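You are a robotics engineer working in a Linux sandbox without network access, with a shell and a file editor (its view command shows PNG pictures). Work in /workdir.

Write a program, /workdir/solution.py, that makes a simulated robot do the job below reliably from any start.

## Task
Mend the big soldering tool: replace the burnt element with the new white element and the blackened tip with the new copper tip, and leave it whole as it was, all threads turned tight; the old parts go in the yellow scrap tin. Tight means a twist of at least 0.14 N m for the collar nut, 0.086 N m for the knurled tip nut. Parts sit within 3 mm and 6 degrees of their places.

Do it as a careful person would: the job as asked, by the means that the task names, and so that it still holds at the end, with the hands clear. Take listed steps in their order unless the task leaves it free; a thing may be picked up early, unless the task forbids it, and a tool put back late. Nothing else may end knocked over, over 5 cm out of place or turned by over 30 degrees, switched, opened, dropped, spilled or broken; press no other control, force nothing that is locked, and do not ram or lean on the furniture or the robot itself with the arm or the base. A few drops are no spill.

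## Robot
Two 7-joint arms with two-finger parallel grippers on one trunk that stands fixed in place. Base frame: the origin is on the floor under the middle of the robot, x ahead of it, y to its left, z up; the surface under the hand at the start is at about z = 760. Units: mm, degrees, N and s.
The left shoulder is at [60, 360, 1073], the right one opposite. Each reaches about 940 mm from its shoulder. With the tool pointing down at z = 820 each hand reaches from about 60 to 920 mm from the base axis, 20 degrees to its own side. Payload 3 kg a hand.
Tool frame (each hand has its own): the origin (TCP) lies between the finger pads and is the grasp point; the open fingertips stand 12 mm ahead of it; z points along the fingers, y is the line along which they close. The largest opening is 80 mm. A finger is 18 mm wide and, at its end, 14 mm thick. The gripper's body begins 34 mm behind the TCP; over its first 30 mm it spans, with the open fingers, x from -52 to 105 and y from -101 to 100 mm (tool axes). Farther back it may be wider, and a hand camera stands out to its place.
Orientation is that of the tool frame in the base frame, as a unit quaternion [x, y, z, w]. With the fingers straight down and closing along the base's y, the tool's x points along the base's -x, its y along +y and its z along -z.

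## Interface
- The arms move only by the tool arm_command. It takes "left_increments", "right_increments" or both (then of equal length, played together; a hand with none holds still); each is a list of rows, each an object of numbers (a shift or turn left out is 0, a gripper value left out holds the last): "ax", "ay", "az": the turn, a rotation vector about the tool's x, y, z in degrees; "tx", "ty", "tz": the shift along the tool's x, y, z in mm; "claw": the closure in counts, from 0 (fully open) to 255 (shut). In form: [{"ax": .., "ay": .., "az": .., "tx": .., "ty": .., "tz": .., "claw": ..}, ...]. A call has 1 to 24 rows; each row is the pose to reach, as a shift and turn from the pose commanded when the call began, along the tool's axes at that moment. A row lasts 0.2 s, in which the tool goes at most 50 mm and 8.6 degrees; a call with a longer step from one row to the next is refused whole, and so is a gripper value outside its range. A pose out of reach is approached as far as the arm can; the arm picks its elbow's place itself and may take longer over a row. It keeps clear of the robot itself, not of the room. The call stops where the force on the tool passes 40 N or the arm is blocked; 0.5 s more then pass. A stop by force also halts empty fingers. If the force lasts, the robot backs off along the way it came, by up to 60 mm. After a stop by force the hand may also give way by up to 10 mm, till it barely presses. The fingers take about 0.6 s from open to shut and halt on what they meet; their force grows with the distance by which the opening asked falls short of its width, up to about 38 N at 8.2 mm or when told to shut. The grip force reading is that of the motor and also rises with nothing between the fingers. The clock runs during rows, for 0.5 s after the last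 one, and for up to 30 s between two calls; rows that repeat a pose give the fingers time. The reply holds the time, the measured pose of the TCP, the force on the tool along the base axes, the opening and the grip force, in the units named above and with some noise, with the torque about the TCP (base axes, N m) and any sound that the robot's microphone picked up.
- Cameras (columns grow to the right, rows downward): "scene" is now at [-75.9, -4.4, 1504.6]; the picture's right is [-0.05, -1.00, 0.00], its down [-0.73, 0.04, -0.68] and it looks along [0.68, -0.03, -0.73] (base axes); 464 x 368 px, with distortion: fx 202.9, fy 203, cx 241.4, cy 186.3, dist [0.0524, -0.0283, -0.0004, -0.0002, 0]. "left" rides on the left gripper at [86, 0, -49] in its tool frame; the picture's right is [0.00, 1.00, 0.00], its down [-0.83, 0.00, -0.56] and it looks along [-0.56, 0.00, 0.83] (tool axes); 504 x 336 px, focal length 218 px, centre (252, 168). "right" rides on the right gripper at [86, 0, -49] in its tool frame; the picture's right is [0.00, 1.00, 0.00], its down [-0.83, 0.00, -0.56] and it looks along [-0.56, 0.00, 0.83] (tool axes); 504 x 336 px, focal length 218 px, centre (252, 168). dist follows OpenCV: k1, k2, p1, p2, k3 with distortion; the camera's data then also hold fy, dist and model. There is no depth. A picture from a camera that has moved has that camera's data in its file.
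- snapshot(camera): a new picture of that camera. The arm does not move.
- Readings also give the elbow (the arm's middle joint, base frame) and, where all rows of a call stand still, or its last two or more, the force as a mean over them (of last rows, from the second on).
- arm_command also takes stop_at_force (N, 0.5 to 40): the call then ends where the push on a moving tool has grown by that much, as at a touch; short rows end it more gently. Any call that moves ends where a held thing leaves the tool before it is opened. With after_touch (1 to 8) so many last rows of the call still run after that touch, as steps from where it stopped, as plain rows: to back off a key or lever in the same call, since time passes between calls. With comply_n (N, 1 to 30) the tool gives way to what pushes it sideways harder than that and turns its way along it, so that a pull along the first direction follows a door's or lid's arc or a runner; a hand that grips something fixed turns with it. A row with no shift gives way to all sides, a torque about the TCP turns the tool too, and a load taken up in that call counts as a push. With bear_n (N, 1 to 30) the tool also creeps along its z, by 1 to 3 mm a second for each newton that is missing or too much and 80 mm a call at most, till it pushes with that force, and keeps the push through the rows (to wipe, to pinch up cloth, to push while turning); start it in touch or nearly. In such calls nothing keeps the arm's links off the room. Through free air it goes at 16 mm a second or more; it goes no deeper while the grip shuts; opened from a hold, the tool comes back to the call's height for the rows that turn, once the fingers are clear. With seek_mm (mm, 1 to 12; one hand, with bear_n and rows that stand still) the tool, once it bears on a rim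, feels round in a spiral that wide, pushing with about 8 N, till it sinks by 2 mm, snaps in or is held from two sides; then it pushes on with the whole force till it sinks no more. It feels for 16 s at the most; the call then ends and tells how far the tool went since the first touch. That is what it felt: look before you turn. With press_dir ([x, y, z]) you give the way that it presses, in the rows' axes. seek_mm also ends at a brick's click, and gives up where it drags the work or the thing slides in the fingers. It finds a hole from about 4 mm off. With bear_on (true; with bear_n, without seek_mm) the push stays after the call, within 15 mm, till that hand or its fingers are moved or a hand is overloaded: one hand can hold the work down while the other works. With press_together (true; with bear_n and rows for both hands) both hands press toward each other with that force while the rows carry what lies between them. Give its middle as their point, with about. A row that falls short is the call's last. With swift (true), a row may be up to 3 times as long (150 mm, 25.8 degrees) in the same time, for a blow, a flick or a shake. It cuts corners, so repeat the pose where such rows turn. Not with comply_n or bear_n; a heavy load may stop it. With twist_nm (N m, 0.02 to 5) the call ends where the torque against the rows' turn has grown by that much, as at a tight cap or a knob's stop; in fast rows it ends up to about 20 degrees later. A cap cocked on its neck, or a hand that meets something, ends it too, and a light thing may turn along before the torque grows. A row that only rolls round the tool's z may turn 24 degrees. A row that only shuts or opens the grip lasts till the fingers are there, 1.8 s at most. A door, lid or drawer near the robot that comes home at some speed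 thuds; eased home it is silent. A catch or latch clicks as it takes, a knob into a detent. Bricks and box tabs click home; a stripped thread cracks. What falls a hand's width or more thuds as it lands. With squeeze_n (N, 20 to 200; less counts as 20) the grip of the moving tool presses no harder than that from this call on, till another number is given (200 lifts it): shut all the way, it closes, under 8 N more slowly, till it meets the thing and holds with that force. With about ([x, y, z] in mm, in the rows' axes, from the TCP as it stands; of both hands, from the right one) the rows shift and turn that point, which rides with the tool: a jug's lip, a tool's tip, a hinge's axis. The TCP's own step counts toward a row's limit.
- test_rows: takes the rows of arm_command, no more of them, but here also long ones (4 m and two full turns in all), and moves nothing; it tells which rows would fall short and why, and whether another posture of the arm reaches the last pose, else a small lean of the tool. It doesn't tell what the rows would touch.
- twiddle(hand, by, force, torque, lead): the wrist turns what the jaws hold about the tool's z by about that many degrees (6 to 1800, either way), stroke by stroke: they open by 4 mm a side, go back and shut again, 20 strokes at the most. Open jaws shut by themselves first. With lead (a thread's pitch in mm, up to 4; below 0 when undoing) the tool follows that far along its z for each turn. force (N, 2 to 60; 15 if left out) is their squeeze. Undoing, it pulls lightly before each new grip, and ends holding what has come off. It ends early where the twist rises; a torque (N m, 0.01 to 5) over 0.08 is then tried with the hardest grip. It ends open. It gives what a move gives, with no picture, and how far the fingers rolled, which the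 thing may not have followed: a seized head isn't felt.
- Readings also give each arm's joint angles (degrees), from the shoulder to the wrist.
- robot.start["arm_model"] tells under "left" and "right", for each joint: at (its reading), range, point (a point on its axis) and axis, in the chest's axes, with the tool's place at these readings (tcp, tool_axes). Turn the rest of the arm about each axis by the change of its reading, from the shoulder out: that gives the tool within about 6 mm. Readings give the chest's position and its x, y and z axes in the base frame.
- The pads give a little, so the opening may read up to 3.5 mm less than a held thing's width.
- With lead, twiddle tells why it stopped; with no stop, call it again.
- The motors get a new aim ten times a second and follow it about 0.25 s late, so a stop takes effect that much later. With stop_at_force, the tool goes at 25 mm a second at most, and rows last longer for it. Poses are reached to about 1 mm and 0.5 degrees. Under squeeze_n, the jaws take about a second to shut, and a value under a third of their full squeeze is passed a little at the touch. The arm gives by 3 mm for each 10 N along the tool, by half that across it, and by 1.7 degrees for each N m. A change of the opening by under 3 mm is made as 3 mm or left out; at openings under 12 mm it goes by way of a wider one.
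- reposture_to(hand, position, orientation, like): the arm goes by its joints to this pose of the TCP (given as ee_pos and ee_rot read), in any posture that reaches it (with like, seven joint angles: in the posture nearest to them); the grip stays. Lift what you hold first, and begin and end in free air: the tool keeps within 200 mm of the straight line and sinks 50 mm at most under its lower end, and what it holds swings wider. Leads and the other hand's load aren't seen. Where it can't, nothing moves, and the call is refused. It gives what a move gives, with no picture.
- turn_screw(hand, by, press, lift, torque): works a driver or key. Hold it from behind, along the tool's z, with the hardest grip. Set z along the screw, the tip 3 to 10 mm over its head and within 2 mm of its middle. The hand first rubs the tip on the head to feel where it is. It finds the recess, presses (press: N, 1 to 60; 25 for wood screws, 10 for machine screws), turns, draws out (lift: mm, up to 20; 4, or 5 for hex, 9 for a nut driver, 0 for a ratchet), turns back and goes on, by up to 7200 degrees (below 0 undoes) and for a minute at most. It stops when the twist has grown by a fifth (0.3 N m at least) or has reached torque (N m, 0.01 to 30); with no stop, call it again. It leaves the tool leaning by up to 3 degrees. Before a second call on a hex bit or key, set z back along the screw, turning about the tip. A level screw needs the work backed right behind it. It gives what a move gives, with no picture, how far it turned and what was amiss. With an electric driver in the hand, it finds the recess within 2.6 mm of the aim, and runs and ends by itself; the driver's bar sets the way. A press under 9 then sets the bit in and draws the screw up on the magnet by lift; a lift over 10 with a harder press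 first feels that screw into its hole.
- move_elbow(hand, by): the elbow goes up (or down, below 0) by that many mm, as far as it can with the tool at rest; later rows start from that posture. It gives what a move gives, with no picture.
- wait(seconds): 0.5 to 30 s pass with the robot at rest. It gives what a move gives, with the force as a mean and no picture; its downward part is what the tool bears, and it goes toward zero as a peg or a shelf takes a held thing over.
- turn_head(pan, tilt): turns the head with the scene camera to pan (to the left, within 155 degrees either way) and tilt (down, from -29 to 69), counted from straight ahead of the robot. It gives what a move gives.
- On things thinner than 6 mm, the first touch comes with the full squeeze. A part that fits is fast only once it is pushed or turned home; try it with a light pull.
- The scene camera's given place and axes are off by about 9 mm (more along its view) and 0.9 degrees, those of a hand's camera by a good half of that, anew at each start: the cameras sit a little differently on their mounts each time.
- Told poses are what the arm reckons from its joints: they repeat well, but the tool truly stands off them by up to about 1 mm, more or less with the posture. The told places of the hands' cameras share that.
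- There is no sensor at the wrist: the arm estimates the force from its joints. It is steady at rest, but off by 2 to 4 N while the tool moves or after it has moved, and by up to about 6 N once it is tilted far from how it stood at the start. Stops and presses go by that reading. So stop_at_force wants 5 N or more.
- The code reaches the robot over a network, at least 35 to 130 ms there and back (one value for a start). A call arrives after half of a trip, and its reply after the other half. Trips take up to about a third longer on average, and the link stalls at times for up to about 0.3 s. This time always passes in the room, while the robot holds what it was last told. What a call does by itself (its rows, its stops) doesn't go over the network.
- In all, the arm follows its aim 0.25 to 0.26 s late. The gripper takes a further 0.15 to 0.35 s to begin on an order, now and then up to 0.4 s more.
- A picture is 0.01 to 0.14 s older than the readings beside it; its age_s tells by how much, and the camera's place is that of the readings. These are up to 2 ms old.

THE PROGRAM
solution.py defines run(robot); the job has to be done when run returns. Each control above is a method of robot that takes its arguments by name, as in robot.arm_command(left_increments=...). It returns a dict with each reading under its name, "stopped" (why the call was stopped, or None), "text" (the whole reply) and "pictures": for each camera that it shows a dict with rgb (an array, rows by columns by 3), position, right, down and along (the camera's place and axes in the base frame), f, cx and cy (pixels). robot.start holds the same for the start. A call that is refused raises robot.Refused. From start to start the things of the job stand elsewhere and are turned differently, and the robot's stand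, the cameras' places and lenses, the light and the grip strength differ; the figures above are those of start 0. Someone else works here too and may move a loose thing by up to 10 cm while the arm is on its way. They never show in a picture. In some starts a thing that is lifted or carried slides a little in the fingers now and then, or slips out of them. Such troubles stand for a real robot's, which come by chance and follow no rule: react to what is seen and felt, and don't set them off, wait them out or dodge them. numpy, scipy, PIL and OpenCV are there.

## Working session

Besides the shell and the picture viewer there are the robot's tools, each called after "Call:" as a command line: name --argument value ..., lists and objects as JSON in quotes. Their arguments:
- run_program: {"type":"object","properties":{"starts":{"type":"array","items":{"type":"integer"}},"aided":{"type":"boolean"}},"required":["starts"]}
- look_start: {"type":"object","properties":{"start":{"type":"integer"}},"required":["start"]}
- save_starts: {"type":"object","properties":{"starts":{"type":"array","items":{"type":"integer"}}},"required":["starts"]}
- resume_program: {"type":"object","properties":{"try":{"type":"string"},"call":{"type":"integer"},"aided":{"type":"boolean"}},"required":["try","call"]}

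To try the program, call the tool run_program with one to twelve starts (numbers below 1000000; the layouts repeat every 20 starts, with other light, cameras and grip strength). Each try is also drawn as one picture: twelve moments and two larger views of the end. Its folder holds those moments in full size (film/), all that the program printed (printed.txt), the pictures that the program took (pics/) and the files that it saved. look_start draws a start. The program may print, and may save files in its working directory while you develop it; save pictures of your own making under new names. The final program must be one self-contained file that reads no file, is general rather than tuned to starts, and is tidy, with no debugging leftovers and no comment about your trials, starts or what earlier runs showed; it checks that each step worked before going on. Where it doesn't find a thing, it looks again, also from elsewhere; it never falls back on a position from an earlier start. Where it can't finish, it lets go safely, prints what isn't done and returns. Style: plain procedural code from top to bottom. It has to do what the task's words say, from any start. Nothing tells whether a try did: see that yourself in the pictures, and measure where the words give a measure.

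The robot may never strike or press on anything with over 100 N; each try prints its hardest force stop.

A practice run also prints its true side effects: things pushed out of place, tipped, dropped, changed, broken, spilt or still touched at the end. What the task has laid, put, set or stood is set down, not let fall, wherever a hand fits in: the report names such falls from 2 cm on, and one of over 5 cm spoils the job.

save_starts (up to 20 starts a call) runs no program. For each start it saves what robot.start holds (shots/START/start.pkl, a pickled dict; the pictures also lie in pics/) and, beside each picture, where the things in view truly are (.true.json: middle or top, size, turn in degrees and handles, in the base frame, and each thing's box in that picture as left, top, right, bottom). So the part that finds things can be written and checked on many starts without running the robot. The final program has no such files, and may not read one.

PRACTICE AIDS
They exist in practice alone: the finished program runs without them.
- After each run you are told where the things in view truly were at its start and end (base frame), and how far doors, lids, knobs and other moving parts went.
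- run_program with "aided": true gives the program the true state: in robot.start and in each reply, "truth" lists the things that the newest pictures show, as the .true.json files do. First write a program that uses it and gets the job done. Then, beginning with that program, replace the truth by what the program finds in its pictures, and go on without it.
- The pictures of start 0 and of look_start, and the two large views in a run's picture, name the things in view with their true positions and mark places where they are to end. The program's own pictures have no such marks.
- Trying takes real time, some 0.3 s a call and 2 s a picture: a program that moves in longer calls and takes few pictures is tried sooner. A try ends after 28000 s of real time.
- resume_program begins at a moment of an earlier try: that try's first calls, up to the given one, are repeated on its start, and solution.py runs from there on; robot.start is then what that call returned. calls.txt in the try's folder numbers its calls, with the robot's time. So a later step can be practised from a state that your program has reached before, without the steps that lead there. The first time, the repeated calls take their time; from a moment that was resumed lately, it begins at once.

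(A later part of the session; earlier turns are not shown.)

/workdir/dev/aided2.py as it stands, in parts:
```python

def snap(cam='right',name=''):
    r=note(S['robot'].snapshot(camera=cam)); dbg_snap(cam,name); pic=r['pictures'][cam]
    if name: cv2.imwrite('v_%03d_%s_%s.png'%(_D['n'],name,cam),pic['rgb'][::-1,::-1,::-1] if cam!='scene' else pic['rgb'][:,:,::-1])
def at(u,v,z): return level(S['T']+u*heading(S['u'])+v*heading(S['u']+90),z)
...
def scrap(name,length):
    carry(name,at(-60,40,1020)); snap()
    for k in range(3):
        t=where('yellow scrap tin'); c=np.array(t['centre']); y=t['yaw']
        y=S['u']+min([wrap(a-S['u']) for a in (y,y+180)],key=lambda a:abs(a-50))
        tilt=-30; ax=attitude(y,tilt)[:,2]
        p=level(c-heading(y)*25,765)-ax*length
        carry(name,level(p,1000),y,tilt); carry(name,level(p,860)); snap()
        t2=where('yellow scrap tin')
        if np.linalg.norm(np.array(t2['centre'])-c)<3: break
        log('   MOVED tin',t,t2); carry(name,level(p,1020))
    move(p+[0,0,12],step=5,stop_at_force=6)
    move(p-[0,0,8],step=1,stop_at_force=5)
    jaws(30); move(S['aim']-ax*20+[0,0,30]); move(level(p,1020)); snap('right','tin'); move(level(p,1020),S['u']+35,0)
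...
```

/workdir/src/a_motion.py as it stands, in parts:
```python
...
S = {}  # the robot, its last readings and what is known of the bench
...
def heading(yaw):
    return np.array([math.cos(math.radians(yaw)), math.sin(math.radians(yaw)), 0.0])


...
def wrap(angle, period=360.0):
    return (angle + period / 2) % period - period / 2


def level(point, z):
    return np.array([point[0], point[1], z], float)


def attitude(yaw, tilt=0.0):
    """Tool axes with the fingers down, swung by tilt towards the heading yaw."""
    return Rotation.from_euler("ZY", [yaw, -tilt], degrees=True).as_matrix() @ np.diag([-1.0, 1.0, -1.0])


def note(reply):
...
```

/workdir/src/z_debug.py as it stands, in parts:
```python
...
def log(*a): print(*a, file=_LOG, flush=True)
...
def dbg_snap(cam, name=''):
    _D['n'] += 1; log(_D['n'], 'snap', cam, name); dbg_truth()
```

```bash
cd /workdir
python3 - <<'EOF'
s=open('dev/aided2.py').read()
s=s.replace("r=note(S['robot'].snapshot(camera=cam)); dbg_snap(cam,name);","r=S['robot'].snapshot(camera=cam); S['reply']=dict(S['reply'],truth=r.get('truth',[])); dbg_snap(cam,name);")
s=s.replace("""        y=S['u']+min([wrap(a-S['u']) for a in (y,y+180)],key=lambda a:abs(a-50))
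        tilt=-30; ax=attitude(y,tilt)[:,2]
        p=level(c-heading(y)*25,765)-ax*length
""","""        best=None; tilt=-30
        for da in range(-180,180,10):
            if 35<abs(da)<145: continue
            y=S['u']+60+wrap(t['yaw']+da-S['u']-60); ax=attitude(y,tilt)[:,2]
            if not -60<y<200: continue
            p=level(c+heading(y)*25,765)-ax*length if ax@heading(y)>0 else level(c-heading(y)*25,765)-ax*length
            pts=p+HANDPTS@attitude(y,tilt).T
            gap=min([np.hypot(*(pts[pts[:,2]<top+8][:,:2]-q[:2]).T).min(initial=99)-r for q,r,top in ((at(0,0,0),22,980),(at(0,0,0),50,795),(at(30,100,0),7,826),(at(30,140,0),7,819))])
            sc=min(gap,30)-abs(wrap(da,180))*.2
            if best is None or sc>best[0]: best=(sc,y,ax,p,gap)
        _,y,ax,p,gap=best; log('   TINPLAN',y,gap)
""")
s=s.replace("def snap(","""HANDPTS=np.array([(x,y,z) for z in(-34,-50,-70,-100) for x in(-32,0,32) for y in range(-100,101,10)]+[(x,y,z) for z in(-34,-64) for x in(-52,50,70,90,105) for y in(-30,0,30)],float)
def snap(""",1)
open('dev/aided2.py','w').write(s)
EOF
cat > dev/mock.py <<'EOF'
# kinematic mock: catches crashes only
import sys,runpy,pickle,json,numpy as np,os
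from scipy.spatial.transform import Rotation as Rot
s=int(sys.argv[1]) if len(sys.argv)>1 else 3
class R:
    class Refused(Exception): pass
    def __init__(q):
        q.start=pickle.load(open(f'/workdir/shots/{s}/start.pkl','rb'))
        t=json.load(open(f'/workdir/shots/{s}/pics/000_scene.true.json'))['things']
        c=[x for x in t if x['name']=='collar nut'][0]
        for n in ('tip sleeve','blackened tip','ceramic spacer','burnt element','knurled tip nut','steel barrel'): t=[x for x in t if x['name']!=n]+[dict(c,name=n)]
        q.start['truth']=t; q.r=dict(q.start); q.p=np.array(q.r['right_ee_pos']); q.R=Rot.from_quat(q.r['right_ee_rot']); q.n=0
    def arm_command(q,right_increments=None,left_increments=None,**k):
        q.n+=1
        if right_increments:
            assert 1<=len(right_increments)<=24
            pp=np.zeros(3);pr=Rot.identity()
            for r in right_increments:
                d=np.array([r.get(a,0) for a in('tx','ty','tz')]);v=Rot.from_rotvec([r.get(a,0) for a in('ax','ay','az')],degrees=True)
                st=(pr.inv()*v).as_rotvec(degrees=True)
                assert np.linalg.norm(d-pp)<=50 and (np.linalg.norm(st)<=8.6 or (np.linalg.norm(st[:2])<1e-6 and abs(st[2])<=24)),(r,st)
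                pp,pr=d,v
                if 'claw' in r: assert 0<=r['claw']<=255; q.r['right_gripper_width']=max(10,80*(1-r['claw']/255))
            q.p=q.p+q.R.apply(d);q.R=q.R*v
        q.r.update(right_ee_pos=list(q.p),right_ee_rot=list(q.R.as_quat()),stopped=None,text='')
        return dict(q.r)
    def snapshot(q,camera): return dict(pictures={camera:q.start['pictures'][camera]},truth=q.start['truth'],text='',stopped=None)
os.makedirs('/tmp/mock',exist_ok=True);os.chdir('/tmp/mock')
r=R();runpy.run_path('/workdir/solution.py')['run'](r);print('calls',r.n)
EOF
cat src/a_motion.py src/z_debug.py dev/aided2.py > solution.py; python3 dev/mock.py 3; grep "TINPLAN\|FAIL" /tmp/mock/log.txt; tail -3 /tmp/mock/log.txt
```

```text
calls 543
   TINPLAN 55.0 39.596158033018135
   TINPLAN 45.0 49.0
     | 
621 snap right end
real 0.5685222148895264
```

Call:
run_program --starts '[0,1,3,4,5,7,10,11]' --aided true

```text
start 0: the program ran to its end; ended at 870 s after 543 calls; force stops 1, the hardest at 50 N; side effects: none; picture: runs/021_start0/film.png
truly, at the start (base frame, mm): steel barrel middle [566.0, -141.0, 907.0], turned -135.0 degrees; vented heat shield middle [566.0, -141.0, 894.0], turned -135.0 degrees; copper tip middle [686.0, -64.0, 790.0], turned 45.0 degrees; tip sleeve middle [566.0, -141.0, 949.0], turned -135.0 degrees; white element middle [658.0, -92.0, 793.0], turned 45.0 degrees; collar nut middle [566.0, -141.0, 867.0], turned -135.0 degrees; knurled tip nut middle [566.0, -141.0, 936.0], turned -135.0 degrees; blackened tip middle [566.0, -141.0, 951.0], turned -135.0 degrees; scrap top [534.0, -53.0, 764.0], turned 58.0 degrees; dispenser cold tap lever middle [902.0, -89.0, 1021.0], turned to -0.0 degrees (shut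 0.0, open 25.0); dispenser hot tap lever middle [980.0, -11.0, 1021.0], turned to -0.0 degrees (shut 0.0, open 25.0); soldering tool leaflet middle [691.0, -305.0, 888.0], turned -135.0 degrees
truly, at the end (base frame, mm): steel barrel middle [566.0, -141.0, 907.0], turned -165.0 degrees; vented heat shield middle [565.0, -142.0, 894.0], turned -136.0 degrees; copper tip middle [566.0, -141.0, 951.0], turned 59.0 degrees; tip sleeve middle [566.0, -141.0, 949.0], turned -109.0 degrees; white element middle [566.0, -141.0, 883.0], turned -20.0 degrees; collar nut middle [566.0, -141.0, 867.0], turned -56.0 degrees; knurled tip nut middle [566.0, -141.0, 936.0], turned -139.0 degrees; burnt element middle [511.0, -53.0, 770.0], turned 144.0 degrees; blackened tip middle [544.0, -39.0, 769.0], turned -31.0 degrees; scrap top [534.0, -53.0, 764.0], turned 58.0 degrees; soldering tool leaflet middle [691.0, -305.0, 888.0], turned -135.0 degrees; yellow scrap tin middle [534.0, -53.0, 771.0], turned 58.0 degrees; dispenser cold tap lever middle [902.0, -89.0, 1021.0], turned to -0.0 degrees (shut 0.0, open 25.0); dispenser hot tap lever middle [980.0, -11.0, 1021.0], turned to -0.0 degrees (shut 0.0, open 25.0)
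truly, parts that move: dispenser cold tap lever turns from 0 (shut) to 25 (open) degrees: -0 at the start, -0 to -0 on the way, -0 at the end; dispenser hot tap lever turns from 0 (shut) to 25 (open) degrees: -0 at the start, -0 to -0 on the way, -0 at the end

start 1: the program ran to its end; ended at 391 s after 247 calls; force stops 1, the hardest at 40 N; side effects: none; picture: runs/021_start1/film.png
truly, at the start (base frame, mm): steel barrel middle [495.0, -71.0, 907.0], turned -135.0 degrees; vented heat shield middle [495.0, -71.0, 894.0], turned -135.0 degrees; copper tip middle [615.0, 7.0, 790.0], turned 45.0 degrees; tip sleeve middle [495.0, -71.0, 949.0], turned -135.0 degrees; white element middle [587.0, -21.0, 793.0], turned 45.0 degrees; collar nut middle [495.0, -71.0, 867.0], turned -135.0 degrees; knurled tip nut middle [495.0, -71.0, 936.0], turned -135.0 degrees; blackened tip middle [495.0, -71.0, 951.0], turned -135.0 degrees; scrap top [547.0, 71.0, 764.0], turned -7.0 degrees; soldering tool leaflet middle [620.0, -234.0, 888.0], turned -135.0 degrees; dispenser cold tap lever middle [832.0, -18.0, 1021.0], turned to -0.0 degrees (shut 0.0, open 25.0); black plant pot middle [905.0, -413.0, 1055.0], turned 50.0 degrees
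truly, at the end (base frame, mm): steel barrel middle [495.0, -71.0, 907.0], turned -121.0 degrees; vented heat shield middle [495.0, -70.0, 894.0], turned -122.0 degrees; copper tip middle [615.0, 7.0, 790.0], turned 45.0 degrees; tip sleeve middle [400.0, -131.0, 769.0], turned -119.0 degrees; white element middle [587.0, -21.0, 793.0], turned 45.0 degrees; collar nut middle [495.0, -71.0, 874.0], turned 58.0 degrees; knurled tip nut middle [361.0, -121.0, 768.0], turned 26.0 degrees; blackened tip middle [539.0, 81.0, 769.0], turned 53.0 degrees; scrap top [547.0, 71.0, 764.0], turned -7.0 degrees; soldering tool leaflet middle [620.0, -234.0, 888.0], turned -135.0 degrees; yellow scrap tin middle [547.0, 71.0, 771.0], turned -7.0 degrees; dispenser hot tap lever middle [909.0, 59.0, 1021.0], turned to -0.0 degrees (shut 0.0, open 25.0)
truly, parts that move: dispenser cold tap lever turns from 0 (shut) to 25 (open) degrees: -0 at the start, -0 to -0 on the way, -0 at the end; dispenser hot tap lever turns from 0 (shut) to 25 (open) degrees: -0 at the start, -0 to -0 on the way, -0 at the end
FAIL slips

start 3: the program ran to its end; ended at 168 s after 129 calls; force stops 0; side effects: bi crusted is still touched; picture: runs/021_start3/film.png
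truly, at the start (base frame, mm): steel barrel middle [636.0, -141.0, 907.0], turned -135.0 degrees; vented heat shield middle [636.0, -141.0, 894.0], turned -135.0 degrees; copper tip middle [757.0, -64.0, 790.0], turned 45.0 degrees; tip sleeve middle [636.0, -141.0, 949.0], turned -135.0 degrees; white element middle [728.0, -92.0, 793.0], turned 45.0 degrees; collar nut middle [636.0, -141.0, 867.0], turned -135.0 degrees; knurled tip nut middle [636.0, -141.0, 936.0], turned -135.0 degrees; blackened tip middle [636.0, -141.0, 951.0], turned -135.0 degrees; scrap top [701.0, 20.0, 764.0], turned -135.0 degrees; yellow scrap tin middle [701.0, 20.0, 771.0], turned -135.0 degrees; soldering tool leaflet middle [761.0, -305.0, 888.0], turned -135.0 degrees; dispenser cold tap lever middle [973.0, -89.0, 1021.0], turned to -0.0 degrees (shut 0.0, open 25.0)
truly, at the end (base frame, mm): steel barrel middle [637.0, -141.0, 907.0], turned -111.0 degrees; vented heat shield middle [637.0, -141.0, 894.0], turned -112.0 degrees; copper tip middle [757.0, -64.0, 790.0], turned 45.0 degrees; tip sleeve middle [541.0, -201.0, 769.0], turned 146.0 degrees; white element middle [728.0, -92.0, 793.0], turned 45.0 degrees; collar nut middle [636.0, -141.0, 867.0], turned -135.0 degrees; knurled tip nut middle [503.0, -190.0, 768.0], turned 25.0 degrees; blackened tip middle [674.0, -10.0, 998.0], turned -173.0 degrees; scrap top [701.0, 20.0, 764.0], turned -135.0 degrees; yellow scrap tin middle [701.0, 20.0, 771.0], turned -135.0 degrees; soldering tool leaflet middle [761.0, -305.0, 888.0], turned -135.0 degrees; dispenser hot tap lever middle [1051.0, -11.0, 1021.0], turned to -0.0 degrees (shut 0.0, open 25.0)
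truly, parts that move: dispenser cold tap lever turns from 0 (shut) to 25 (open) degrees: -0 at the start, -0 to -0 on the way, -0 at the end; dispenser hot tap lever turns from 0 (shut) to 25 (open) degrees: -0 at the start, -0 to -0 on the way, -0 at the end
FAIL lost

start 4: the program ran to its end; ended at 864 s after 553 calls; force stops 0; side effects: none; picture: runs/021_start4/film.png
truly, at the start (base frame, mm): steel barrel middle [601.0, -106.0, 907.0], turned -135.0 degrees; vented heat shield middle [601.0, -106.0, 894.0], turned -135.0 degrees; copper tip middle [721.0, -28.0, 790.0], turned 45.0 degrees; tip sleeve middle [601.0, -106.0, 949.0], turned -135.0 degrees; white element middle [693.0, -57.0, 793.0], turned 45.0 degrees; collar nut middle [601.0, -106.0, 867.0], turned -135.0 degrees; knurled tip nut middle [601.0, -106.0, 936.0], turned -135.0 degrees; blackened tip middle [601.0, -106.0, 951.0], turned -135.0 degrees; scrap top [660.0, 35.0, 764.0], turned 151.0 degrees; dispenser cold tap lever middle [938.0, -54.0, 1021.0], turned to -0.0 degrees (shut 0.0, open 25.0); dispenser hot tap lever middle [1015.0, 24.0, 1021.0], turned to -0.0 degrees (shut 0.0, open 25.0); yellow scrap tin middle [660.0, 35.0, 771.0], turned 151.0 degrees; soldering tool leaflet middle [726.0, -269.0, 888.0], turned -135.0 degrees
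truly, at the end (base frame, mm): steel barrel middle [600.0, -106.0, 907.0], turned -106.0 degrees; vented heat shield middle [601.0, -107.0, 894.0], turned -55.0 degrees; copper tip middle [600.0, -106.0, 951.0], turned 58.0 degrees; tip sleeve middle [600.0, -106.0, 949.0], turned 167.0 degrees; white element middle [601.0, -106.0, 883.0], turned 46.0 degrees; collar nut middle [601.0, -106.0, 867.0], turned -88.0 degrees; knurled tip nut middle [600.0, -106.0, 936.0], turned -137.0 degrees; burnt element middle [635.0, 37.0, 770.0], turned -138.0 degrees; blackened tip middle [654.0, 51.0, 769.0], turned 72.0 degrees; scrap top [660.0, 35.0, 764.0], turned 151.0 degrees; soldering tool leaflet middle [726.0, -269.0, 888.0], turned -135.0 degrees; yellow scrap tin middle [660.0, 35.0, 771.0], turned 151.0 degrees; dispenser cold tap lever middle [938.0, -54.0, 1021.0], turned to -0.0 degrees (shut 0.0, open 25.0); dispenser hot tap lever middle [1015.0, 24.0, 1021.0], turned to -0.0 degrees (shut 0.0, open 25.0)
truly, parts that move: dispenser cold tap lever turns from 0 (shut) to 25 (open) degrees: -0 at the start, -0 to -0 on the way, -0 at the end; dispenser hot tap lever turns from 0 (shut) to 25 (open) degrees: -0 at the start, -0 to -0 on the way, -0 at the end

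start 5: the program ran to its end; ended at 788 s after 500 calls; force stops 0; side effects: none; picture: runs/021_start5/film.png
truly, at the start (base frame, mm): steel barrel middle [530.0, -35.0, 907.0], turned -135.0 degrees; vented heat shield middle [530.0, -35.0, 894.0], turned -135.0 degrees; copper tip middle [651.0, 42.0, 790.0], turned 45.0 degrees; tip sleeve middle [530.0, -35.0, 949.0], turned -135.0 degrees; white element middle [622.0, 14.0, 793.0], turned 45.0 degrees; collar nut middle [530.0, -35.0, 867.0], turned -135.0 degrees; knurled tip nut middle [530.0, -35.0, 936.0], turned -135.0 degrees; blackened tip middle [530.0, -35.0, 951.0], turned -135.0 degrees; scrap top [523.0, 73.0, 764.0], turned -174.0 degrees; soldering tool leaflet middle [655.0, -199.0, 888.0], turned -135.0 degrees; dispenser cold tap lever middle [867.0, 17.0, 1021.0], turned to -0.0 degrees (shut 0.0, open 25.0); black plant pot middle [940.0, -378.0, 1015.0], turned 80.0 degrees; black plant pot middle [940.0, -378.0, 1006.0], turned 50.0 degrees; black plant pot middle [940.0, -378.0, 996.0], turned 110.0 degrees; black plant pot middle [940.0, -378.0, 986.0], turned 80.0 degrees; black plant pot middle [940.0, -378.0, 976.0], turned 50.0 degrees
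truly, at the end (base frame, mm): steel barrel middle [530.0, -34.0, 907.0], turned -111.0 degrees; vented heat shield middle [530.0, -35.0, 894.0], turned -99.0 degrees; copper tip middle [530.0, -35.0, 951.0], turned 55.0 degrees; tip sleeve middle [530.0, -35.0, 949.0], turned -120.0 degrees; white element middle [530.0, -35.0, 883.0], turned 44.0 degrees; collar nut middle [530.0, -35.0, 872.0], turned -15.0 degrees; knurled tip nut middle [530.0, -34.0, 936.0], turned -128.0 degrees; burnt element middle [530.0, 102.0, 770.0], turned 109.0 degrees; blackened tip middle [507.0, 79.0, 769.0], turned 63.0 degrees; scrap top [523.0, 74.0, 764.0], turned -174.0 degrees; soldering tool leaflet middle [655.0, -199.0, 888.0], turned -135.0 degrees; yellow scrap tin middle [523.0, 74.0, 771.0], turned -174.0 degrees; dispenser hot tap lever middle [945.0, 95.0, 1021.0], turned to -0.0 degrees (shut 0.0, open 25.0)
truly, parts that move: dispenser cold tap lever turns from 0 (shut) to 25 (open) degrees: -0 at the start, -0 to -0 on the way, -0 at the end; dispenser hot tap lever turns from 0 (shut) to 25 (open) degrees: -0 at the start, -0 to -0 on the way, -0 at the end

start 7: the program ran to its end; ended at 403 s after 254 calls; force stops 0; side effects: bi burnt is still touched; picture: runs/021_start7/film.png
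truly, at the start (base frame, mm): steel barrel middle [566.0, -142.0, 907.0], turned -135.0 degrees; vented heat shield middle [566.0, -142.0, 894.0], turned -135.0 degrees; copper tip middle [686.0, -64.0, 790.0], turned 45.0 degrees; tip sleeve middle [566.0, -142.0, 949.0], turned -135.0 degrees; white element middle [658.0, -92.0, 793.0], turned 45.0 degrees; collar nut middle [566.0, -142.0, 867.0], turned -135.0 degrees; knurled tip nut middle [566.0, -142.0, 936.0], turned -135.0 degrees; blackened tip middle [566.0, -142.0, 951.0], turned -135.0 degrees; scrap top [631.0, 20.0, 764.0], turned -135.0 degrees; soldering tool leaflet middle [691.0, -305.0, 888.0], turned -135.0 degrees; dispenser cold tap lever middle [902.0, -89.0, 1021.0], turned to -0.0 degrees (shut 0.0, open 25.0); dispenser hot tap lever middle [980.0, -12.0, 1021.0], turned to -0.0 degrees (shut 0.0, open 25.0); yellow scrap tin middle [631.0, 20.0, 771.0], turned -135.0 degrees
truly, at the end (base frame, mm): ceramic spacer middle [457.0, -132.0, 768.0], turned -128.0 degrees; steel barrel middle [497.0, -274.0, 791.0], turned -122.0 degrees; copper tip middle [686.0, -64.0, 790.0], turned 45.0 degrees; white element middle [658.0, -92.0, 793.0], turned 45.0 degrees; collar nut middle [497.0, -274.0, 776.0], turned 119.0 degrees; knurled tip nut middle [432.0, -193.0, 768.0], turned 25.0 degrees; burnt element middle [620.0, 8.0, 983.0], turned -80.0 degrees; blackened tip middle [647.0, 22.0, 769.0], turned 166.0 degrees; scrap top [631.0, 20.0, 764.0], turned -135.0 degrees; yellow scrap tin middle [631.0, 20.0, 771.0], turned -135.0 degrees; dispenser cold tap lever middle [902.0, -89.0, 1021.0], turned to -0.0 degrees (shut 0.0, open 25.0); dispenser hot tap lever middle [980.0,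 -12.0, 1021.0], turned to -0.0 degrees (shut 0.0, open 25.0); soldering tool leaflet middle [691.0, -305.0, 888.0], turned -135.0 degrees; white water dispenser middle [1024.0, -133.0, 1056.0], turned 45.0 degrees
truly, parts that move: dispenser cold tap lever turns from 0 (shut) to 25 (open) degrees: -0 at the start, -0 to -0 on the way, -0 at the end; dispenser hot tap lever turns from 0 (shut) to 25 (open) degrees: -0 at the start, -0 to -0 on the way, -0 at the end
FAIL lost

start 10: the program ran to its end; ended at 866 s after 564 calls; force stops 0; side effects: none; picture: runs/021_start10/film.png
truly, at the start (base frame, mm): steel barrel middle [530.0, -35.0, 907.0], turned -135.0 degrees; vented heat shield middle [530.0, -35.0, 894.0], turned -135.0 degrees; copper tip middle [651.0, 42.0, 790.0], turned 45.0 degrees; tip sleeve middle [530.0, -35.0, 949.0], turned -135.0 degrees; white element middle [622.0, 14.0, 793.0], turned 45.0 degrees; collar nut middle [530.0, -35.0, 867.0], turned -135.0 degrees; knurled tip nut middle [530.0, -35.0, 936.0], turned -135.0 degrees; blackened tip middle [530.0, -35.0, 951.0], turned -135.0 degrees; scrap top [565.0, 93.0, 764.0], turned 176.0 degrees; soldering tool leaflet middle [655.0, -199.0, 888.0], turned -135.0 degrees; yellow scrap tin middle [565.0, 93.0, 771.0], turned 176.0 degrees; dispenser cold tap lever middle [867.0, 17.0, 1021.0], turned to -0.0 degrees (shut 0.0, open 25.0); black plant pot middle [940.0, -378.0, 1055.0], turned 50.0 degrees
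truly, at the end (base frame, mm): steel barrel middle [530.0, -35.0, 907.0], turned -101.0 degrees; vented heat shield middle [530.0, -35.0, 894.0], turned -94.0 degrees; copper tip middle [530.0, -35.0, 951.0], turned 66.0 degrees; tip sleeve middle [530.0, -35.0, 949.0], turned -96.0 degrees; white element middle [530.0, -35.0, 883.0], turned 37.0 degrees; collar nut middle [530.0, -35.0, 867.0], turned -114.0 degrees; knurled tip nut middle [530.0, -35.0, 936.0], turned -128.0 degrees; burnt element middle [549.0, 83.0, 770.0], turned -100.0 degrees; blackened tip middle [578.0, 93.0, 769.0], turned -93.0 degrees; scrap top [565.0, 92.0, 764.0], turned 176.0 degrees; soldering tool leaflet middle [655.0, -199.0, 888.0], turned -135.0 degrees; yellow scrap tin middle [565.0, 92.0, 771.0], turned 176.0 degrees; dispenser cold tap lever middle [867.0, 17.0, 1021.0], turned to -0.0 degrees (shut 0.0, open 25.0); dispenser hot tap lever middle [945.0, 95.0, 1021.0], turned to -0.0 degrees (shut 0.0, open 25.0)
truly, parts that move: dispenser cold tap lever turns from 0 (shut) to 25 (open) degrees: -0 at the start, -0 to -0 on the way, -0 at the end; dispenser hot tap lever turns from 0 (shut) to 25 (open) degrees: -0 at the start, -0 to -0 on the way, -0 at the end

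start 11: the program ran to its end; ended at 829 s after 532 calls; force stops 0; side effects: none; picture: runs/021_start11/film.png
truly, at the start (base frame, mm): steel barrel middle [530.0, -177.0, 907.0], turned -135.0 degrees; vented heat shield middle [530.0, -177.0, 894.0], turned -135.0 degrees; copper tip middle [651.0, -99.0, 790.0], turned 45.0 degrees; tip sleeve middle [530.0, -177.0, 949.0], turned -135.0 degrees; white element middle [622.0, -127.0, 793.0], turned 45.0 degrees; collar nut middle [530.0, -177.0, 867.0], turned -135.0 degrees; knurled tip nut middle [530.0, -177.0, 936.0], turned -135.0 degrees; blackened tip middle [530.0, -177.0, 951.0], turned -135.0 degrees; scrap top [572.0, -37.0, 764.0], turned -33.0 degrees; soldering tool leaflet middle [655.0, -340.0, 888.0], turned -135.0 degrees; black plant pot middle [940.0, -519.0, 1055.0], turned 50.0 degrees
truly, at the end (base frame, mm): steel barrel middle [531.0, -176.0, 907.0], turned 47.0 degrees; vented heat shield middle [530.0, -176.0, 894.0], turned 52.0 degrees; copper tip middle [531.0, -176.0, 951.0], turned 152.0 degrees; tip sleeve middle [531.0, -176.0, 949.0], turned -41.0 degrees; white element middle [531.0, -176.0, 883.0], turned -66.0 degrees; collar nut middle [530.0, -177.0, 867.0], turned -104.0 degrees; knurled tip nut middle [531.0, -176.0, 936.0], turned -141.0 degrees; burnt element middle [561.0, -36.0, 770.0], turned -139.0 degrees; blackened tip middle [563.0, -20.0, 769.0], turned 42.0 degrees; scrap top [572.0, -37.0, 764.0], turned -33.0 degrees; soldering tool leaflet middle [655.0, -340.0, 888.0], turned -135.0 degrees; yellow scrap tin middle [572.0, -37.0, 771.0], turned -33.0 degrees; dispenser cold tap lever middle [867.0, -124.0, 1021.0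], turned to -0.0 degrees (shut 0.0, open 25.0); dispenser hot tap lever middle [945.0, -47.0, 1021.0], turned to -0.0 degrees (shut 0.0, open 25.0)
truly, parts that move: dispenser cold tap lever turns from 0 (shut) to 25 (open) degrees: -0 at the start, -0 to -0 on the way, -0 at the end; dispenser hot tap lever turns from 0 (shut) to 25 (open) degrees: -0 at the start, -0 to -0 on the way, -0 at the end
```

```bash
cd /workdir; for d in runs/021*; do echo $d; grep -h "CAUGHT\|STUCK\|SLIDE\|SLIP\|MOVED\|NUT\|COLLAR\|FAIL\|real\|TINPLAN\|reach\|leant\|crack" $d/log.txt | cut -c1-260; done
```

```text
runs/021_start0
   NUT strokes 9
   CAUGHT knurled tip nut dz 13.2
   STUCK
   TINPLAN 58.0 18.135497824123284
   COLLAR turned 1336.1444752885634
   TINPLAN 58.0 21.777232528703685
   COLLAR turned 1336.1444752885634
real 1169.718712568283
runs/021_start1
   NUT strokes 9
   TINPLAN 163.0 29.02997057361827
   COLLAR turned 1299.6231071651807
   SLIP steel barrel {'name': 'steel barrel', 'centre': [495.0, -71.0, 907.0], 'size': [30.0, 28.0, 62.0], 'yaw': -131.0, 'tilt': 0, 'foot_top_z': [876.0, 938.0]}
   SLIP steel barrel {'name': 'steel barrel', 'centre': [494.0, -71.0, 914.0], 'size': [30.0, 28.0, 62.0], 'yaw': -120.0, 'tilt': 1, 'foot_top_z': [883.0, 945.0]}
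   SLIP steel barrel {'name': 'steel barrel', 'centre': [495.0, -71.0, 907.0], 'size': [30.0, 28.0, 62.0], 'yaw': -121.0, 'tilt': 0, 'foot_top_z': [876.0, 938.0]}
FAIL slips
real 491.4206383228302
runs/021_start10
   NUT strokes 9
   TINPLAN -4.0 9.244863631737928
   COLLAR turned 1279.3945287834872
   TINPLAN 146.0 20.891226288817016
   COLLAR turned 1279.3945287834872
   CAUGHT knurled tip nut dz 12.2
real 1194.0078749656677
runs/021_start11
   NUT strokes 9
   TINPLAN 137.0 34.36299387519167
   COLLAR turned 1291.6154690480969
   TINPLAN 147.0 29.959987051520578
   COLLAR turned 1291.6154690480969
   CAUGHT knurled tip nut dz 25.3
   STUCK
real 1096.843377828598
runs/021_start3
   NUT strokes 9
   TINPLAN 55.0 39.596158033018135
     | right hand out of reach, approached as far as the arm can: row 8 (row 8: the arm is stretched; short by 10.0 mm and 6.0 degrees)
   SLIP on the way blackened tip {'name': 'blackened tip', 'centre': [674.0, -10.0, 998.0], 'size': [14.0, 14.0, 58.0], 'yaw': -173.0, 'tilt': 22, 'foot_top_z': [967.0, 1028.0]}
FAIL lost
real 255.31407737731934
runs/021_start4
   NUT strokes 9
   TINPLAN 151.0 29.933968527091622
   SLIDE blackened tip [-1.9 -1.9 -0.6]
   SLIDE blackened tip [-2.2 -1.5 -0.6]
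   COLLAR turned 1306.4483198759115
   TINPLAN 151.0 30.6231880677015
   SLIDE burnt element [-2.7 -1.2 -0.6]
   SLIDE burnt element [-2.8 -1.  -0.9]
   CAUGHT ceramic spacer dz 42.3
   COLLAR turned 1306.4483198759115
   CAUGHT knurled tip nut dz 10.1
real 1194.778836965561
runs/021_start5
   NUT strokes 9
   TINPLAN 156.0 10.876914474061891
   COLLAR turned 1279.3945287834872
   TINPLAN 156.0 20.316937475340183
   CAUGHT ceramic spacer dz 12.9
   COLLAR turned 202.00966243949793
   CAUGHT knurled tip nut dz 12.3
real 1046.4320406913757
runs/021_start7
   NUT strokes 9
   TINPLAN 55.0 40.45290016342048
   COLLAR turned 1337.7669029810124
   TINPLAN 45.0 49.0
     | right hand out of reach, approached as far as the arm can: row 9 (row 9: the arm is stretched; short by 6.0 mm and 3.0 degrees)
   SLIP on the way burnt element {'name': 'burnt element', 'centre': [620.0, 8.0, 983.0], 'size': [14.0, 14.0, 66.0], 'yaw': -80.0, 'tilt': 29, 'foot_top_z': [949.0, 1016.0]}
FAIL lost
real 502.75262093544006
```

```bash
cd /workdir; c(){ f=runs/021_start$1/log.txt; n=$(grep -n "$2" $f | head -${5:-1} | tail -1 | cut -d: -f1); echo "== $1 $2"; sed -n "$((n-$3)),$((n+$4))p" $f | cut -c1-210; }; c 0 CAUGHT 14 9; c 1 "COLLAR" 7 22; c 11 CAUGHT 8 12
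```

```text
== 0 CAUGHT
93 carry<put<job p 431.6,-190.1,1015.4 y-10 t0 e -0,0.4,0.4 er -0.3,0.1,0.1 F -0.2,-0.3,-0.3 M 0.01,0.07,0.08 w 19.3 g 38.0
      T knurled_tip_nut:432,-190,995-1012/26/0
   INHAND knurled_tip_nut carry [-0.4  0.2 12.4] tilt 0 w 19.3
94 carry<put<job p 431.1,-190,803.2 y-10 t0 e -0.5,0.5,0.6 er -0.3,0.1,-0.2 F -0.2,-0.1,-0.5 M 0,0.11,0.01 w 19.3 g 38.1
      T knurled_tip_nut:432,-190,782-799/25/0
   INHAND knurled_tip_nut carry [-0.9  0.2 12.2] tilt 0 w 19.3
95 put<job<run p 431.4,-190.4,794.8 y-10 t0 e -0.2,0.1,0.2 er 0.1,0.1,0.2 F 0.7,-0.4,0.3 M 0.15,0.08,-0.05 w 19.3 g 0.0 stop_at_force=6
      T knurled_tip_nut:430,-189,760-781/24/8
96 snap right 
      T knurled_tip_nut:431,-189,760-778/25/1
97 put<job<run p 432.3,-190.8,793.8 y-10 t-0 e 0,0,0 er 0,0,0 F -0.1,-0.7,-0.3 M 0.03,-0.07,-0.03 w 0.0 g 26.9 stop_at_force=6
     | stopped in row 1 (right hand): the held thing left the tool; the commanded pose is now the measured one
      T knurled_tip_nut:431,-189,760-777/24/0
   INHAND knurled_tip_nut caught [ 1.5  1.5 25.8] tilt 0 w 0.0
   CAUGHT knurled tip nut dz 13.2
98 snap right caught
99 put<job<run p 428.5,-190.4,789.2 y-10 t-0 e 0,0,0 er 0,0,0 F 0,-1.1,-0.2 M 0.07,-0.02,-0.05 w 0.0 g 26.6 bear_n=8 seek_mm=3
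     | the right tool went since the first touch: [-3.9, 0.4, 0.1]
     | stopped in row 2 (right hand): the force on the tool passed its limit at 50 N (the readings are from after the stop); the commanded pose is now the measured one
      T knurled_tip_nut:427,-189,760-777/24/0
100 put<job<run p 428.4,-190.5,789.2 y-10 t-0 e -0.1,-0.1,0 er 0.1,-0.1,-0 F -0.4,-1.2,0 M 0.1,-0.04,-0.06 w 0.0 g 27.3 stop_at_force=5
     | stopped in row 3 (right hand): the force on the tool changed by as much as was asked; the commanded pose now lies on the row's line, as far along as the tool got
   INHAND knurled_tip_nut down [ 1.6  1.2 21.2] tilt 0 w 0.0
   PUT knurled tip nut dz 8.6
== 1 COLLAR
213 swing<job<run p 498.1,-71.9,885.2 y160 t45 e 0.3,0.1,0.2 er 0,0.3,-0.2 F -4.3,3.5,6.8 M -0.31,-0.48,-0.07 w 39.2 g 40.4
      T collar_nut:495,-71,858-890/69/0
214 job<run p 499.4,-72.2,888.5 y160 t45 e 1.6,-0.2,-0.5 er -0,0.1,-0.3 F -2.3,2.5,2.2 M -0.29,-0.45,0.03 w 39.2 g 41.4 stop_at_force=8
      T vented_heat_shield:496,-71,878-910/-113/0 collar_nut:497,-71,862-893/69/0
215 job<run p 498.7,-72.2,886 y160 t45 e 0.9,-0.2,0 er -0,0.2,-0.3 F -2,1.7,3.3 M -0.16,-0.42,-0.04 w 38.9 g 40.9 stop_at_force=6
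     | stopped in row 4 (right hand): the force on the tool changed by as much as was asked; the commanded pose now lies on the row's line, as far along as the tool got
      T steel_barrel:495,-71,876-938/-112/0 vented_heat_shield:497,-71,878-910/-111/0 collar_nut:496,-71,858-891/68/2
   COLLAR turned 1299.6231071651807
216 jaws<leave<job p 498.7,-72.2,886 y160 t45 e 0.9,-0.2,0 er -0,0.2,-0.3 F -1.9,1.7,3.2 M -0.17,-0.42,-0.04 w 58.0 g 0.0
      T vented_heat_shield:496,-71,878-910/-111/0 collar_nut:495,-71,858-890/69/0
217 leave<job<run p 545.9,-89.1,935.7 y160 t45 e 1.6,-0.1,0.2 er -0,0.1,-0.3 F -3.2,1.6,1.7 M -0.34,-0.4,-0.22 w 58.0 g 0.0
218 leave<job<run p 545.1,-89,1010.4 y160 t45 e 0.8,-0,0.4 er -0.1,-0.1,-0.3 F -2.6,2.8,2 M -0.27,-0.4,-0.1 w 58.0 g 0.0
219 leave<job<run p 496.4,-71.2,1029.5 y160 t0 e 1.4,-0.2,-0.5 er 0.2,0.1,-0.2 F -1,-0.7,0.3 M 0.08,-0.15,0 w 58.0 g 0.1
220 grab<pick<job p 496.1,-71.4,1017.2 y12 t0 e 1.1,-0.4,0.2 er 0.2,0.3,-0.2 F -0.4,1.1,1.5 M -0.08,0.1,0.11 w 29.9 g 0.0
221 grab<pick<job p 496.1,-71.5,1015.1 y-10 t0 e 1.1,-0.5,0.1 er 0.1,0.1,-0.4 F -1.7,-0.8,1.2 M 0.03,-0.05,0.01 w 29.9 g 0.0
222 grab<pick<job p 496.2,-71.6,974.2 y-10 t0 e 1.2,-0.6,0.2 er 0.1,0.1,-0.2 F -0.5,0.7,1.1 M -0.04,0,0.03 w 29.9 g 0.0
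223 snap right 
224 grab<pick<job p 495,-70.2,933.5 y-10 t0 e 0,0.8,-0.5 er 0.1,0.1,-0.1 F -1.5,0.1,2 M 0.01,-0.06,0.04 w 29.9 g 0.0 stop_at_force=8
225 jaws<grab<pick p 495.1,-70.2,933.4 y-10 t0 e 0.1,0.8,-0.6 er 0.1,0.1,-0.1 F -1.4,0.3,1.9 M 0.02,-0.07,0.05 w 13.0 g 41.4
      T steel_barrel:495,-70,876-938/-113/1 vented_heat_shield:496,-71,878-910/-112/1
   INHAND steel_barrel grip [ 0.1  0.1 26.4] tilt 1 w 13.0
226 lift<pick<job p 494.4,-70.8,1001.9 y-10 t-0 e 0,0,0 er 0,0,0 F -1.9,0.4,1.8 M -0.16,-0.26,-0.11 w 0.0 g 31.0
     | stopped in row 4 (right hand): the held thing left the tool; the commanded pose is now the measured one
      T steel_barrel:495,-71,876-938/-131/0 vented_heat_shield:495,-72,878-910/-122/0 collar_nut:495,-71,858-890/59/0
227 snap right 
   INHAND steel_barrel lift [-0.7 -0.5 94.9] tilt 0 w 0.0
   SLIP steel barrel {'name': 'steel barrel', 'centre': [495.0, -71.0, 907.0], 'size': [30.0, 28.0, 62.0], 'yaw': -131.0, 'tilt': 0, 'foot_top_z': [876.0, 938.0]}
228 snap right slip
229 snap scene slip
230 grab<pick<job p 495.5,-71.2,1014.8 y-10 t0 e 0.5,-0.2,-0.2 er 0.1,0.1,-0.1 F -1,0.4,1.3 M -0.11,-0.02,-0.07 w 29.9 g 0.1
== 11 CAUGHT
421 put<job<run p 530.2,-177.6,992.5 y181 t0 e 0.2,-0.6,0 er 0.1,-0.2,0.1 F -0.9,-0.9,-1.3 M 0.15,-0.14,0.07 w 19.4 g 26.9 stop_at_force=6
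      T knurled_tip_nut:528,-177,972-990/-143/1
422 snap right 
      T knurled_tip_nut:528,-177,972-989/-143/1
423 put<job<run p 531,-177.7,977.8 y181 t0 e 1,-0.7,0 er 0.1,-0.2,0.1 F -1,-0.2,-0.2 M 0.02,-0.21,-0.02 w 19.4 g 27.6 stop_at_force=6
     | stopped in row 10 (right hand): the force on the tool changed by as much as was asked; the commanded pose now lies on the row's line, as far along as the tool got
      T copper_tip:530,-177,922-980/45/0 knurled_tip_nut:528,-178,957-975/-143/1
   INHAND knurled_tip_nut caught [-3.1  0.3 11.8] tilt 1 w 19.4
   CAUGHT knurled tip nut dz 25.3
424 snap right caught
425 put<job<run p 533.7,-176.5,963.9 y181 t0 e 0,0,0 er 0,0,0 F -1.6,-0.3,-0.4 M -0.03,-0.15,0.12 w 19.4 g 27.4 bear_n=8 seek_mm=3
     | the right tool went since the first touch: [2.5, 0.8, -13.8]
     | stopped in row 2 (right hand): it sank and bears again, or is held from two sides; the commanded pose is now the measured one
      T tip_sleeve:530,-177,940-958/-122/0 knurled_tip_nut:531,-177,944-961/-143/0
426 put<job<run p 533.9,-176.5,964 y181 t0 e 0.2,0,0 er 0.2,-0.1,-0 F -0.9,0.5,-0.7 M -0.11,-0.11,0.06 w 19.4 g 26.9 stop_at_force=5
     | stopped in row 3 (right hand): the force on the tool changed by as much as was asked; the commanded pose now lies on the row's line, as far along as the tool got
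   INHAND knurled_tip_nut down [-2.8  0.5 12. ] tilt 0 w 19.4
   PUT knurled tip nut dz 11.5
427 snap right stuck
   STUCK
428 jaws<job<run p 533.9,-176.5,964 y181 t0 e 0.2,0,0 er 0.2,-0.1,-0 F -0.9,0.5,-0.7 M -0.11,-0.12,0.06 w 19.4 g 27.6
```

```bash
cd /workdir; c(){ f=runs/021_start$1/log.txt; n=$(grep -n "$2" $f | head -${5:-1} | tail -1 | cut -d: -f1); echo "== $1 $2"; sed -n "$((n-$3)),$((n+$4))p" $f | cut -c1-210; }; c 5 "CAUGHT cer" 6 10; c 5 "COLLAR turned 202" 16 0; c 4 "CAUGHT cer" 6 9
```

```text
== 5 CAUGHT cer
305 put<job<run p 530,-35.8,904 y-10 t0 e 0,-0.8,0.5 er -0.1,0.1,-0.1 F 1.1,-0.6,-0.6 M -0.17,0.21,-0.1 w 28.0 g 37.6 stop_at_force=6
      T ceramic_spacer:530,-35,880-896/-127/0
306 put<job<run p 530.1,-35.8,896.4 y-10 t0 e 0.1,-0.8,0 er -0.1,0.2,-0.1 F -0.9,1.2,-0.3 M -0.09,-0.01,0.04 w 28.0 g 38.1 stop_at_force=6
     | stopped in row 7 (right hand): the force on the tool changed by as much as was asked; the commanded pose now lies on the row's line, as far along as the tool got
      T ceramic_spacer:530,-35,872-888/-127/0
   INHAND ceramic_spacer caught [ 0.2  0.8 16.4] tilt 0 w 28.0
   CAUGHT ceramic spacer dz 12.9
307 snap right caught
308 put<job<run p 530.7,-35,884.1 y-10 t-0 e 0,0,0 er 0,0,0 F -0.6,1.2,-0.2 M -0.1,0.23,0.03 w 27.8 g 38.5 bear_n=8 seek_mm=3
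     | the right tool went since the first touch: [0.4, 0.6, -12.1]
     | heard: pop
     | stopped in row 2 (right hand): it sank and bears again, or is held from two sides; the commanded pose is now the measured one
      T ceramic_spacer:530,-35,860-876/-126/0
309 put<job<run p 530.9,-35.1,884.2 y-10 t-0 e 0.2,-0.1,0 er -0.2,0,0 F -0.5,0.8,-0.4 M -0.06,0.21,0.01 w 27.8 g 38.1 stop_at_force=5
     | heard: snap
     | stopped in row 3 (right hand): the force on the tool changed by as much as was asked; the commanded pose now lies on the row's line, as far along as the tool got
   INHAND ceramic_spacer down [ 0.8  0.  16.2] tilt 0 w 27.8
== 5 COLLAR turned 202
   J [-5.7, 43.2, 36.6, 95.9, 9.0, 78.9, -134.5]
335 jaws<job<run p 532.5,-36.6,885.1 y160 t45 e -0.3,-0.6,0.1 er 0.2,0.1,-0 F -0.1,-1.9,2.9 M -0.26,0.37,0.12 w 39.0 g 37.8
336 swing<job<run p 530.1,-37.9,885 y93 t45 e -0,0.1,0.4 er 0.2,-0.1,-0.2 F 2.5,-1.1,0.1 M 0.1,0.52,0.3 w 39.0 g 38.2 twist_nm=0.45
      T collar_nut:530,-35,858-890/-23/0
337 jaws<job<run p 530.1,-37.9,885 y93 t45 e -0,0.1,0.4 er 0.3,-0.1,-0.2 F 2.5,-0.8,0.1 M 0.12,0.5,0.28 w 54.0 g 0.0
338 swing<job<run p 533.3,-36.3,884.3 y160 t45 e 0.5,-0.3,-0.3 er 0.2,-0.1,0.1 F 0.5,-0.4,1.5 M -0.2,0.34,-0.04 w 54.0 g 0.0
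339 jaws<job<run p 533,-37.1,884.2 y160 t45 e 0.2,-1.1,-0.4 er 0.1,-0.1,0 F 0.2,-3.2,1.6 M -0.16,0.45,0.01 w 39.1 g 37.7
340 swing<job<run p 530.1,-38.3,884 y93 t45 e -0,-0.3,-0.3 er -0,-0.2,-0.4 F 3.3,0.2,0.1 M 0.06,0.47,0.13 w 39.1 g 38.0 twist_nm=0.45
      T collar_nut:530,-35,858-889/-91/0
341 jaws<job<run p 529.9,-38,884 y93 t45 e -0.2,-0,-0.3 er -0,-0.2,-0.4 F 1.7,0.4,-0.2 M 0.03,0.38,0.18 w 54.1 g 0.0
      T collar_nut:530,-35,858-889/-89/0
342 swing<job<run p 533,-36.4,883.8 y160 t45 e 0.2,-0.4,-0.5 er 0.1,-0,-0.1 F 1.2,-0.7,0.5 M 0,0.33,-0.18 w 54.1 g 0.1
343 jaws<job<run p 532.7,-36.9,883.9 y160 t45 e -0.1,-0.9,-0.4 er 0.2,-0.1,-0.2 F 0.1,-0.1,1.5 M -0.05,0.19,-0.11 w 38.8 g 38.2
344 swing<job<run p 530.3,-38.3,883.6 y93 t45 e 0,0,0 er 0,0,0 F 1.3,0.1,-1.6 M 0.09,0.36,0.44 w 38.8 g 37.4 twist_nm=0.45
     | stopped in row 10 (right hand): the torque grew by the amount asked; the commanded pose is now the measured one
      T collar_nut:530,-35,857-889/-156/0
   COLLAR turned 202.00966243949793
== 4 CAUGHT cer
      T ceramic_spacer:602,-105,919-935/-127/0
304 snap right 
305 put<job<run p 600.7,-106.4,925.8 y-10 t0 e -0.3,-0.4,0 er 0,0,0.1 F -0.5,-0.9,-0.3 M 0.12,-0.14,0.05 w 28.5 g 32.6 stop_at_force=6
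     | stopped in row 11 (right hand): the force on the tool changed by as much as was asked; the commanded pose now lies on the row's line, as far along as the tool got
      T ceramic_spacer:602,-106,901-917/-127/0
   INHAND ceramic_spacer caught [-1.2  0.6 16.8] tilt 0 w 28.5
   CAUGHT ceramic spacer dz 42.3
306 snap right caught
      T ceramic_spacer:602,-105,901-918/-127/0
307 put<job<run p 600.8,-106.7,884 y-10 t0 e 0,0,0 er 0,0,0 F -1.4,0,1 M 0.08,-0.13,0.11 w 28.1 g 32.8 bear_n=8 seek_mm=3
     | the right tool went since the first touch: [0.1, -0.3, -41.0]
     | stopped in row 2 (right hand): it sank and bears again, or is held from two sides; the commanded pose is now the measured one
      T ceramic_spacer:602,-106,860-876/-126/0
308 put<job<run p 600.8,-106.7,884 y-10 t0 e 0,0,0 er 0,-0,0 F -1.1,0,0.8 M 0.06,-0.15,0.12 w 28.1 g 32.8 stop_at_force=5
     | stopped in row 4 (right hand): the force on the tool changed by as much as was asked; the commanded pose now lies on the row's line, as far along as the tool got
   INHAND ceramic_spacer down [-1.   0.9 16. ] tilt 0 w 28.1
```

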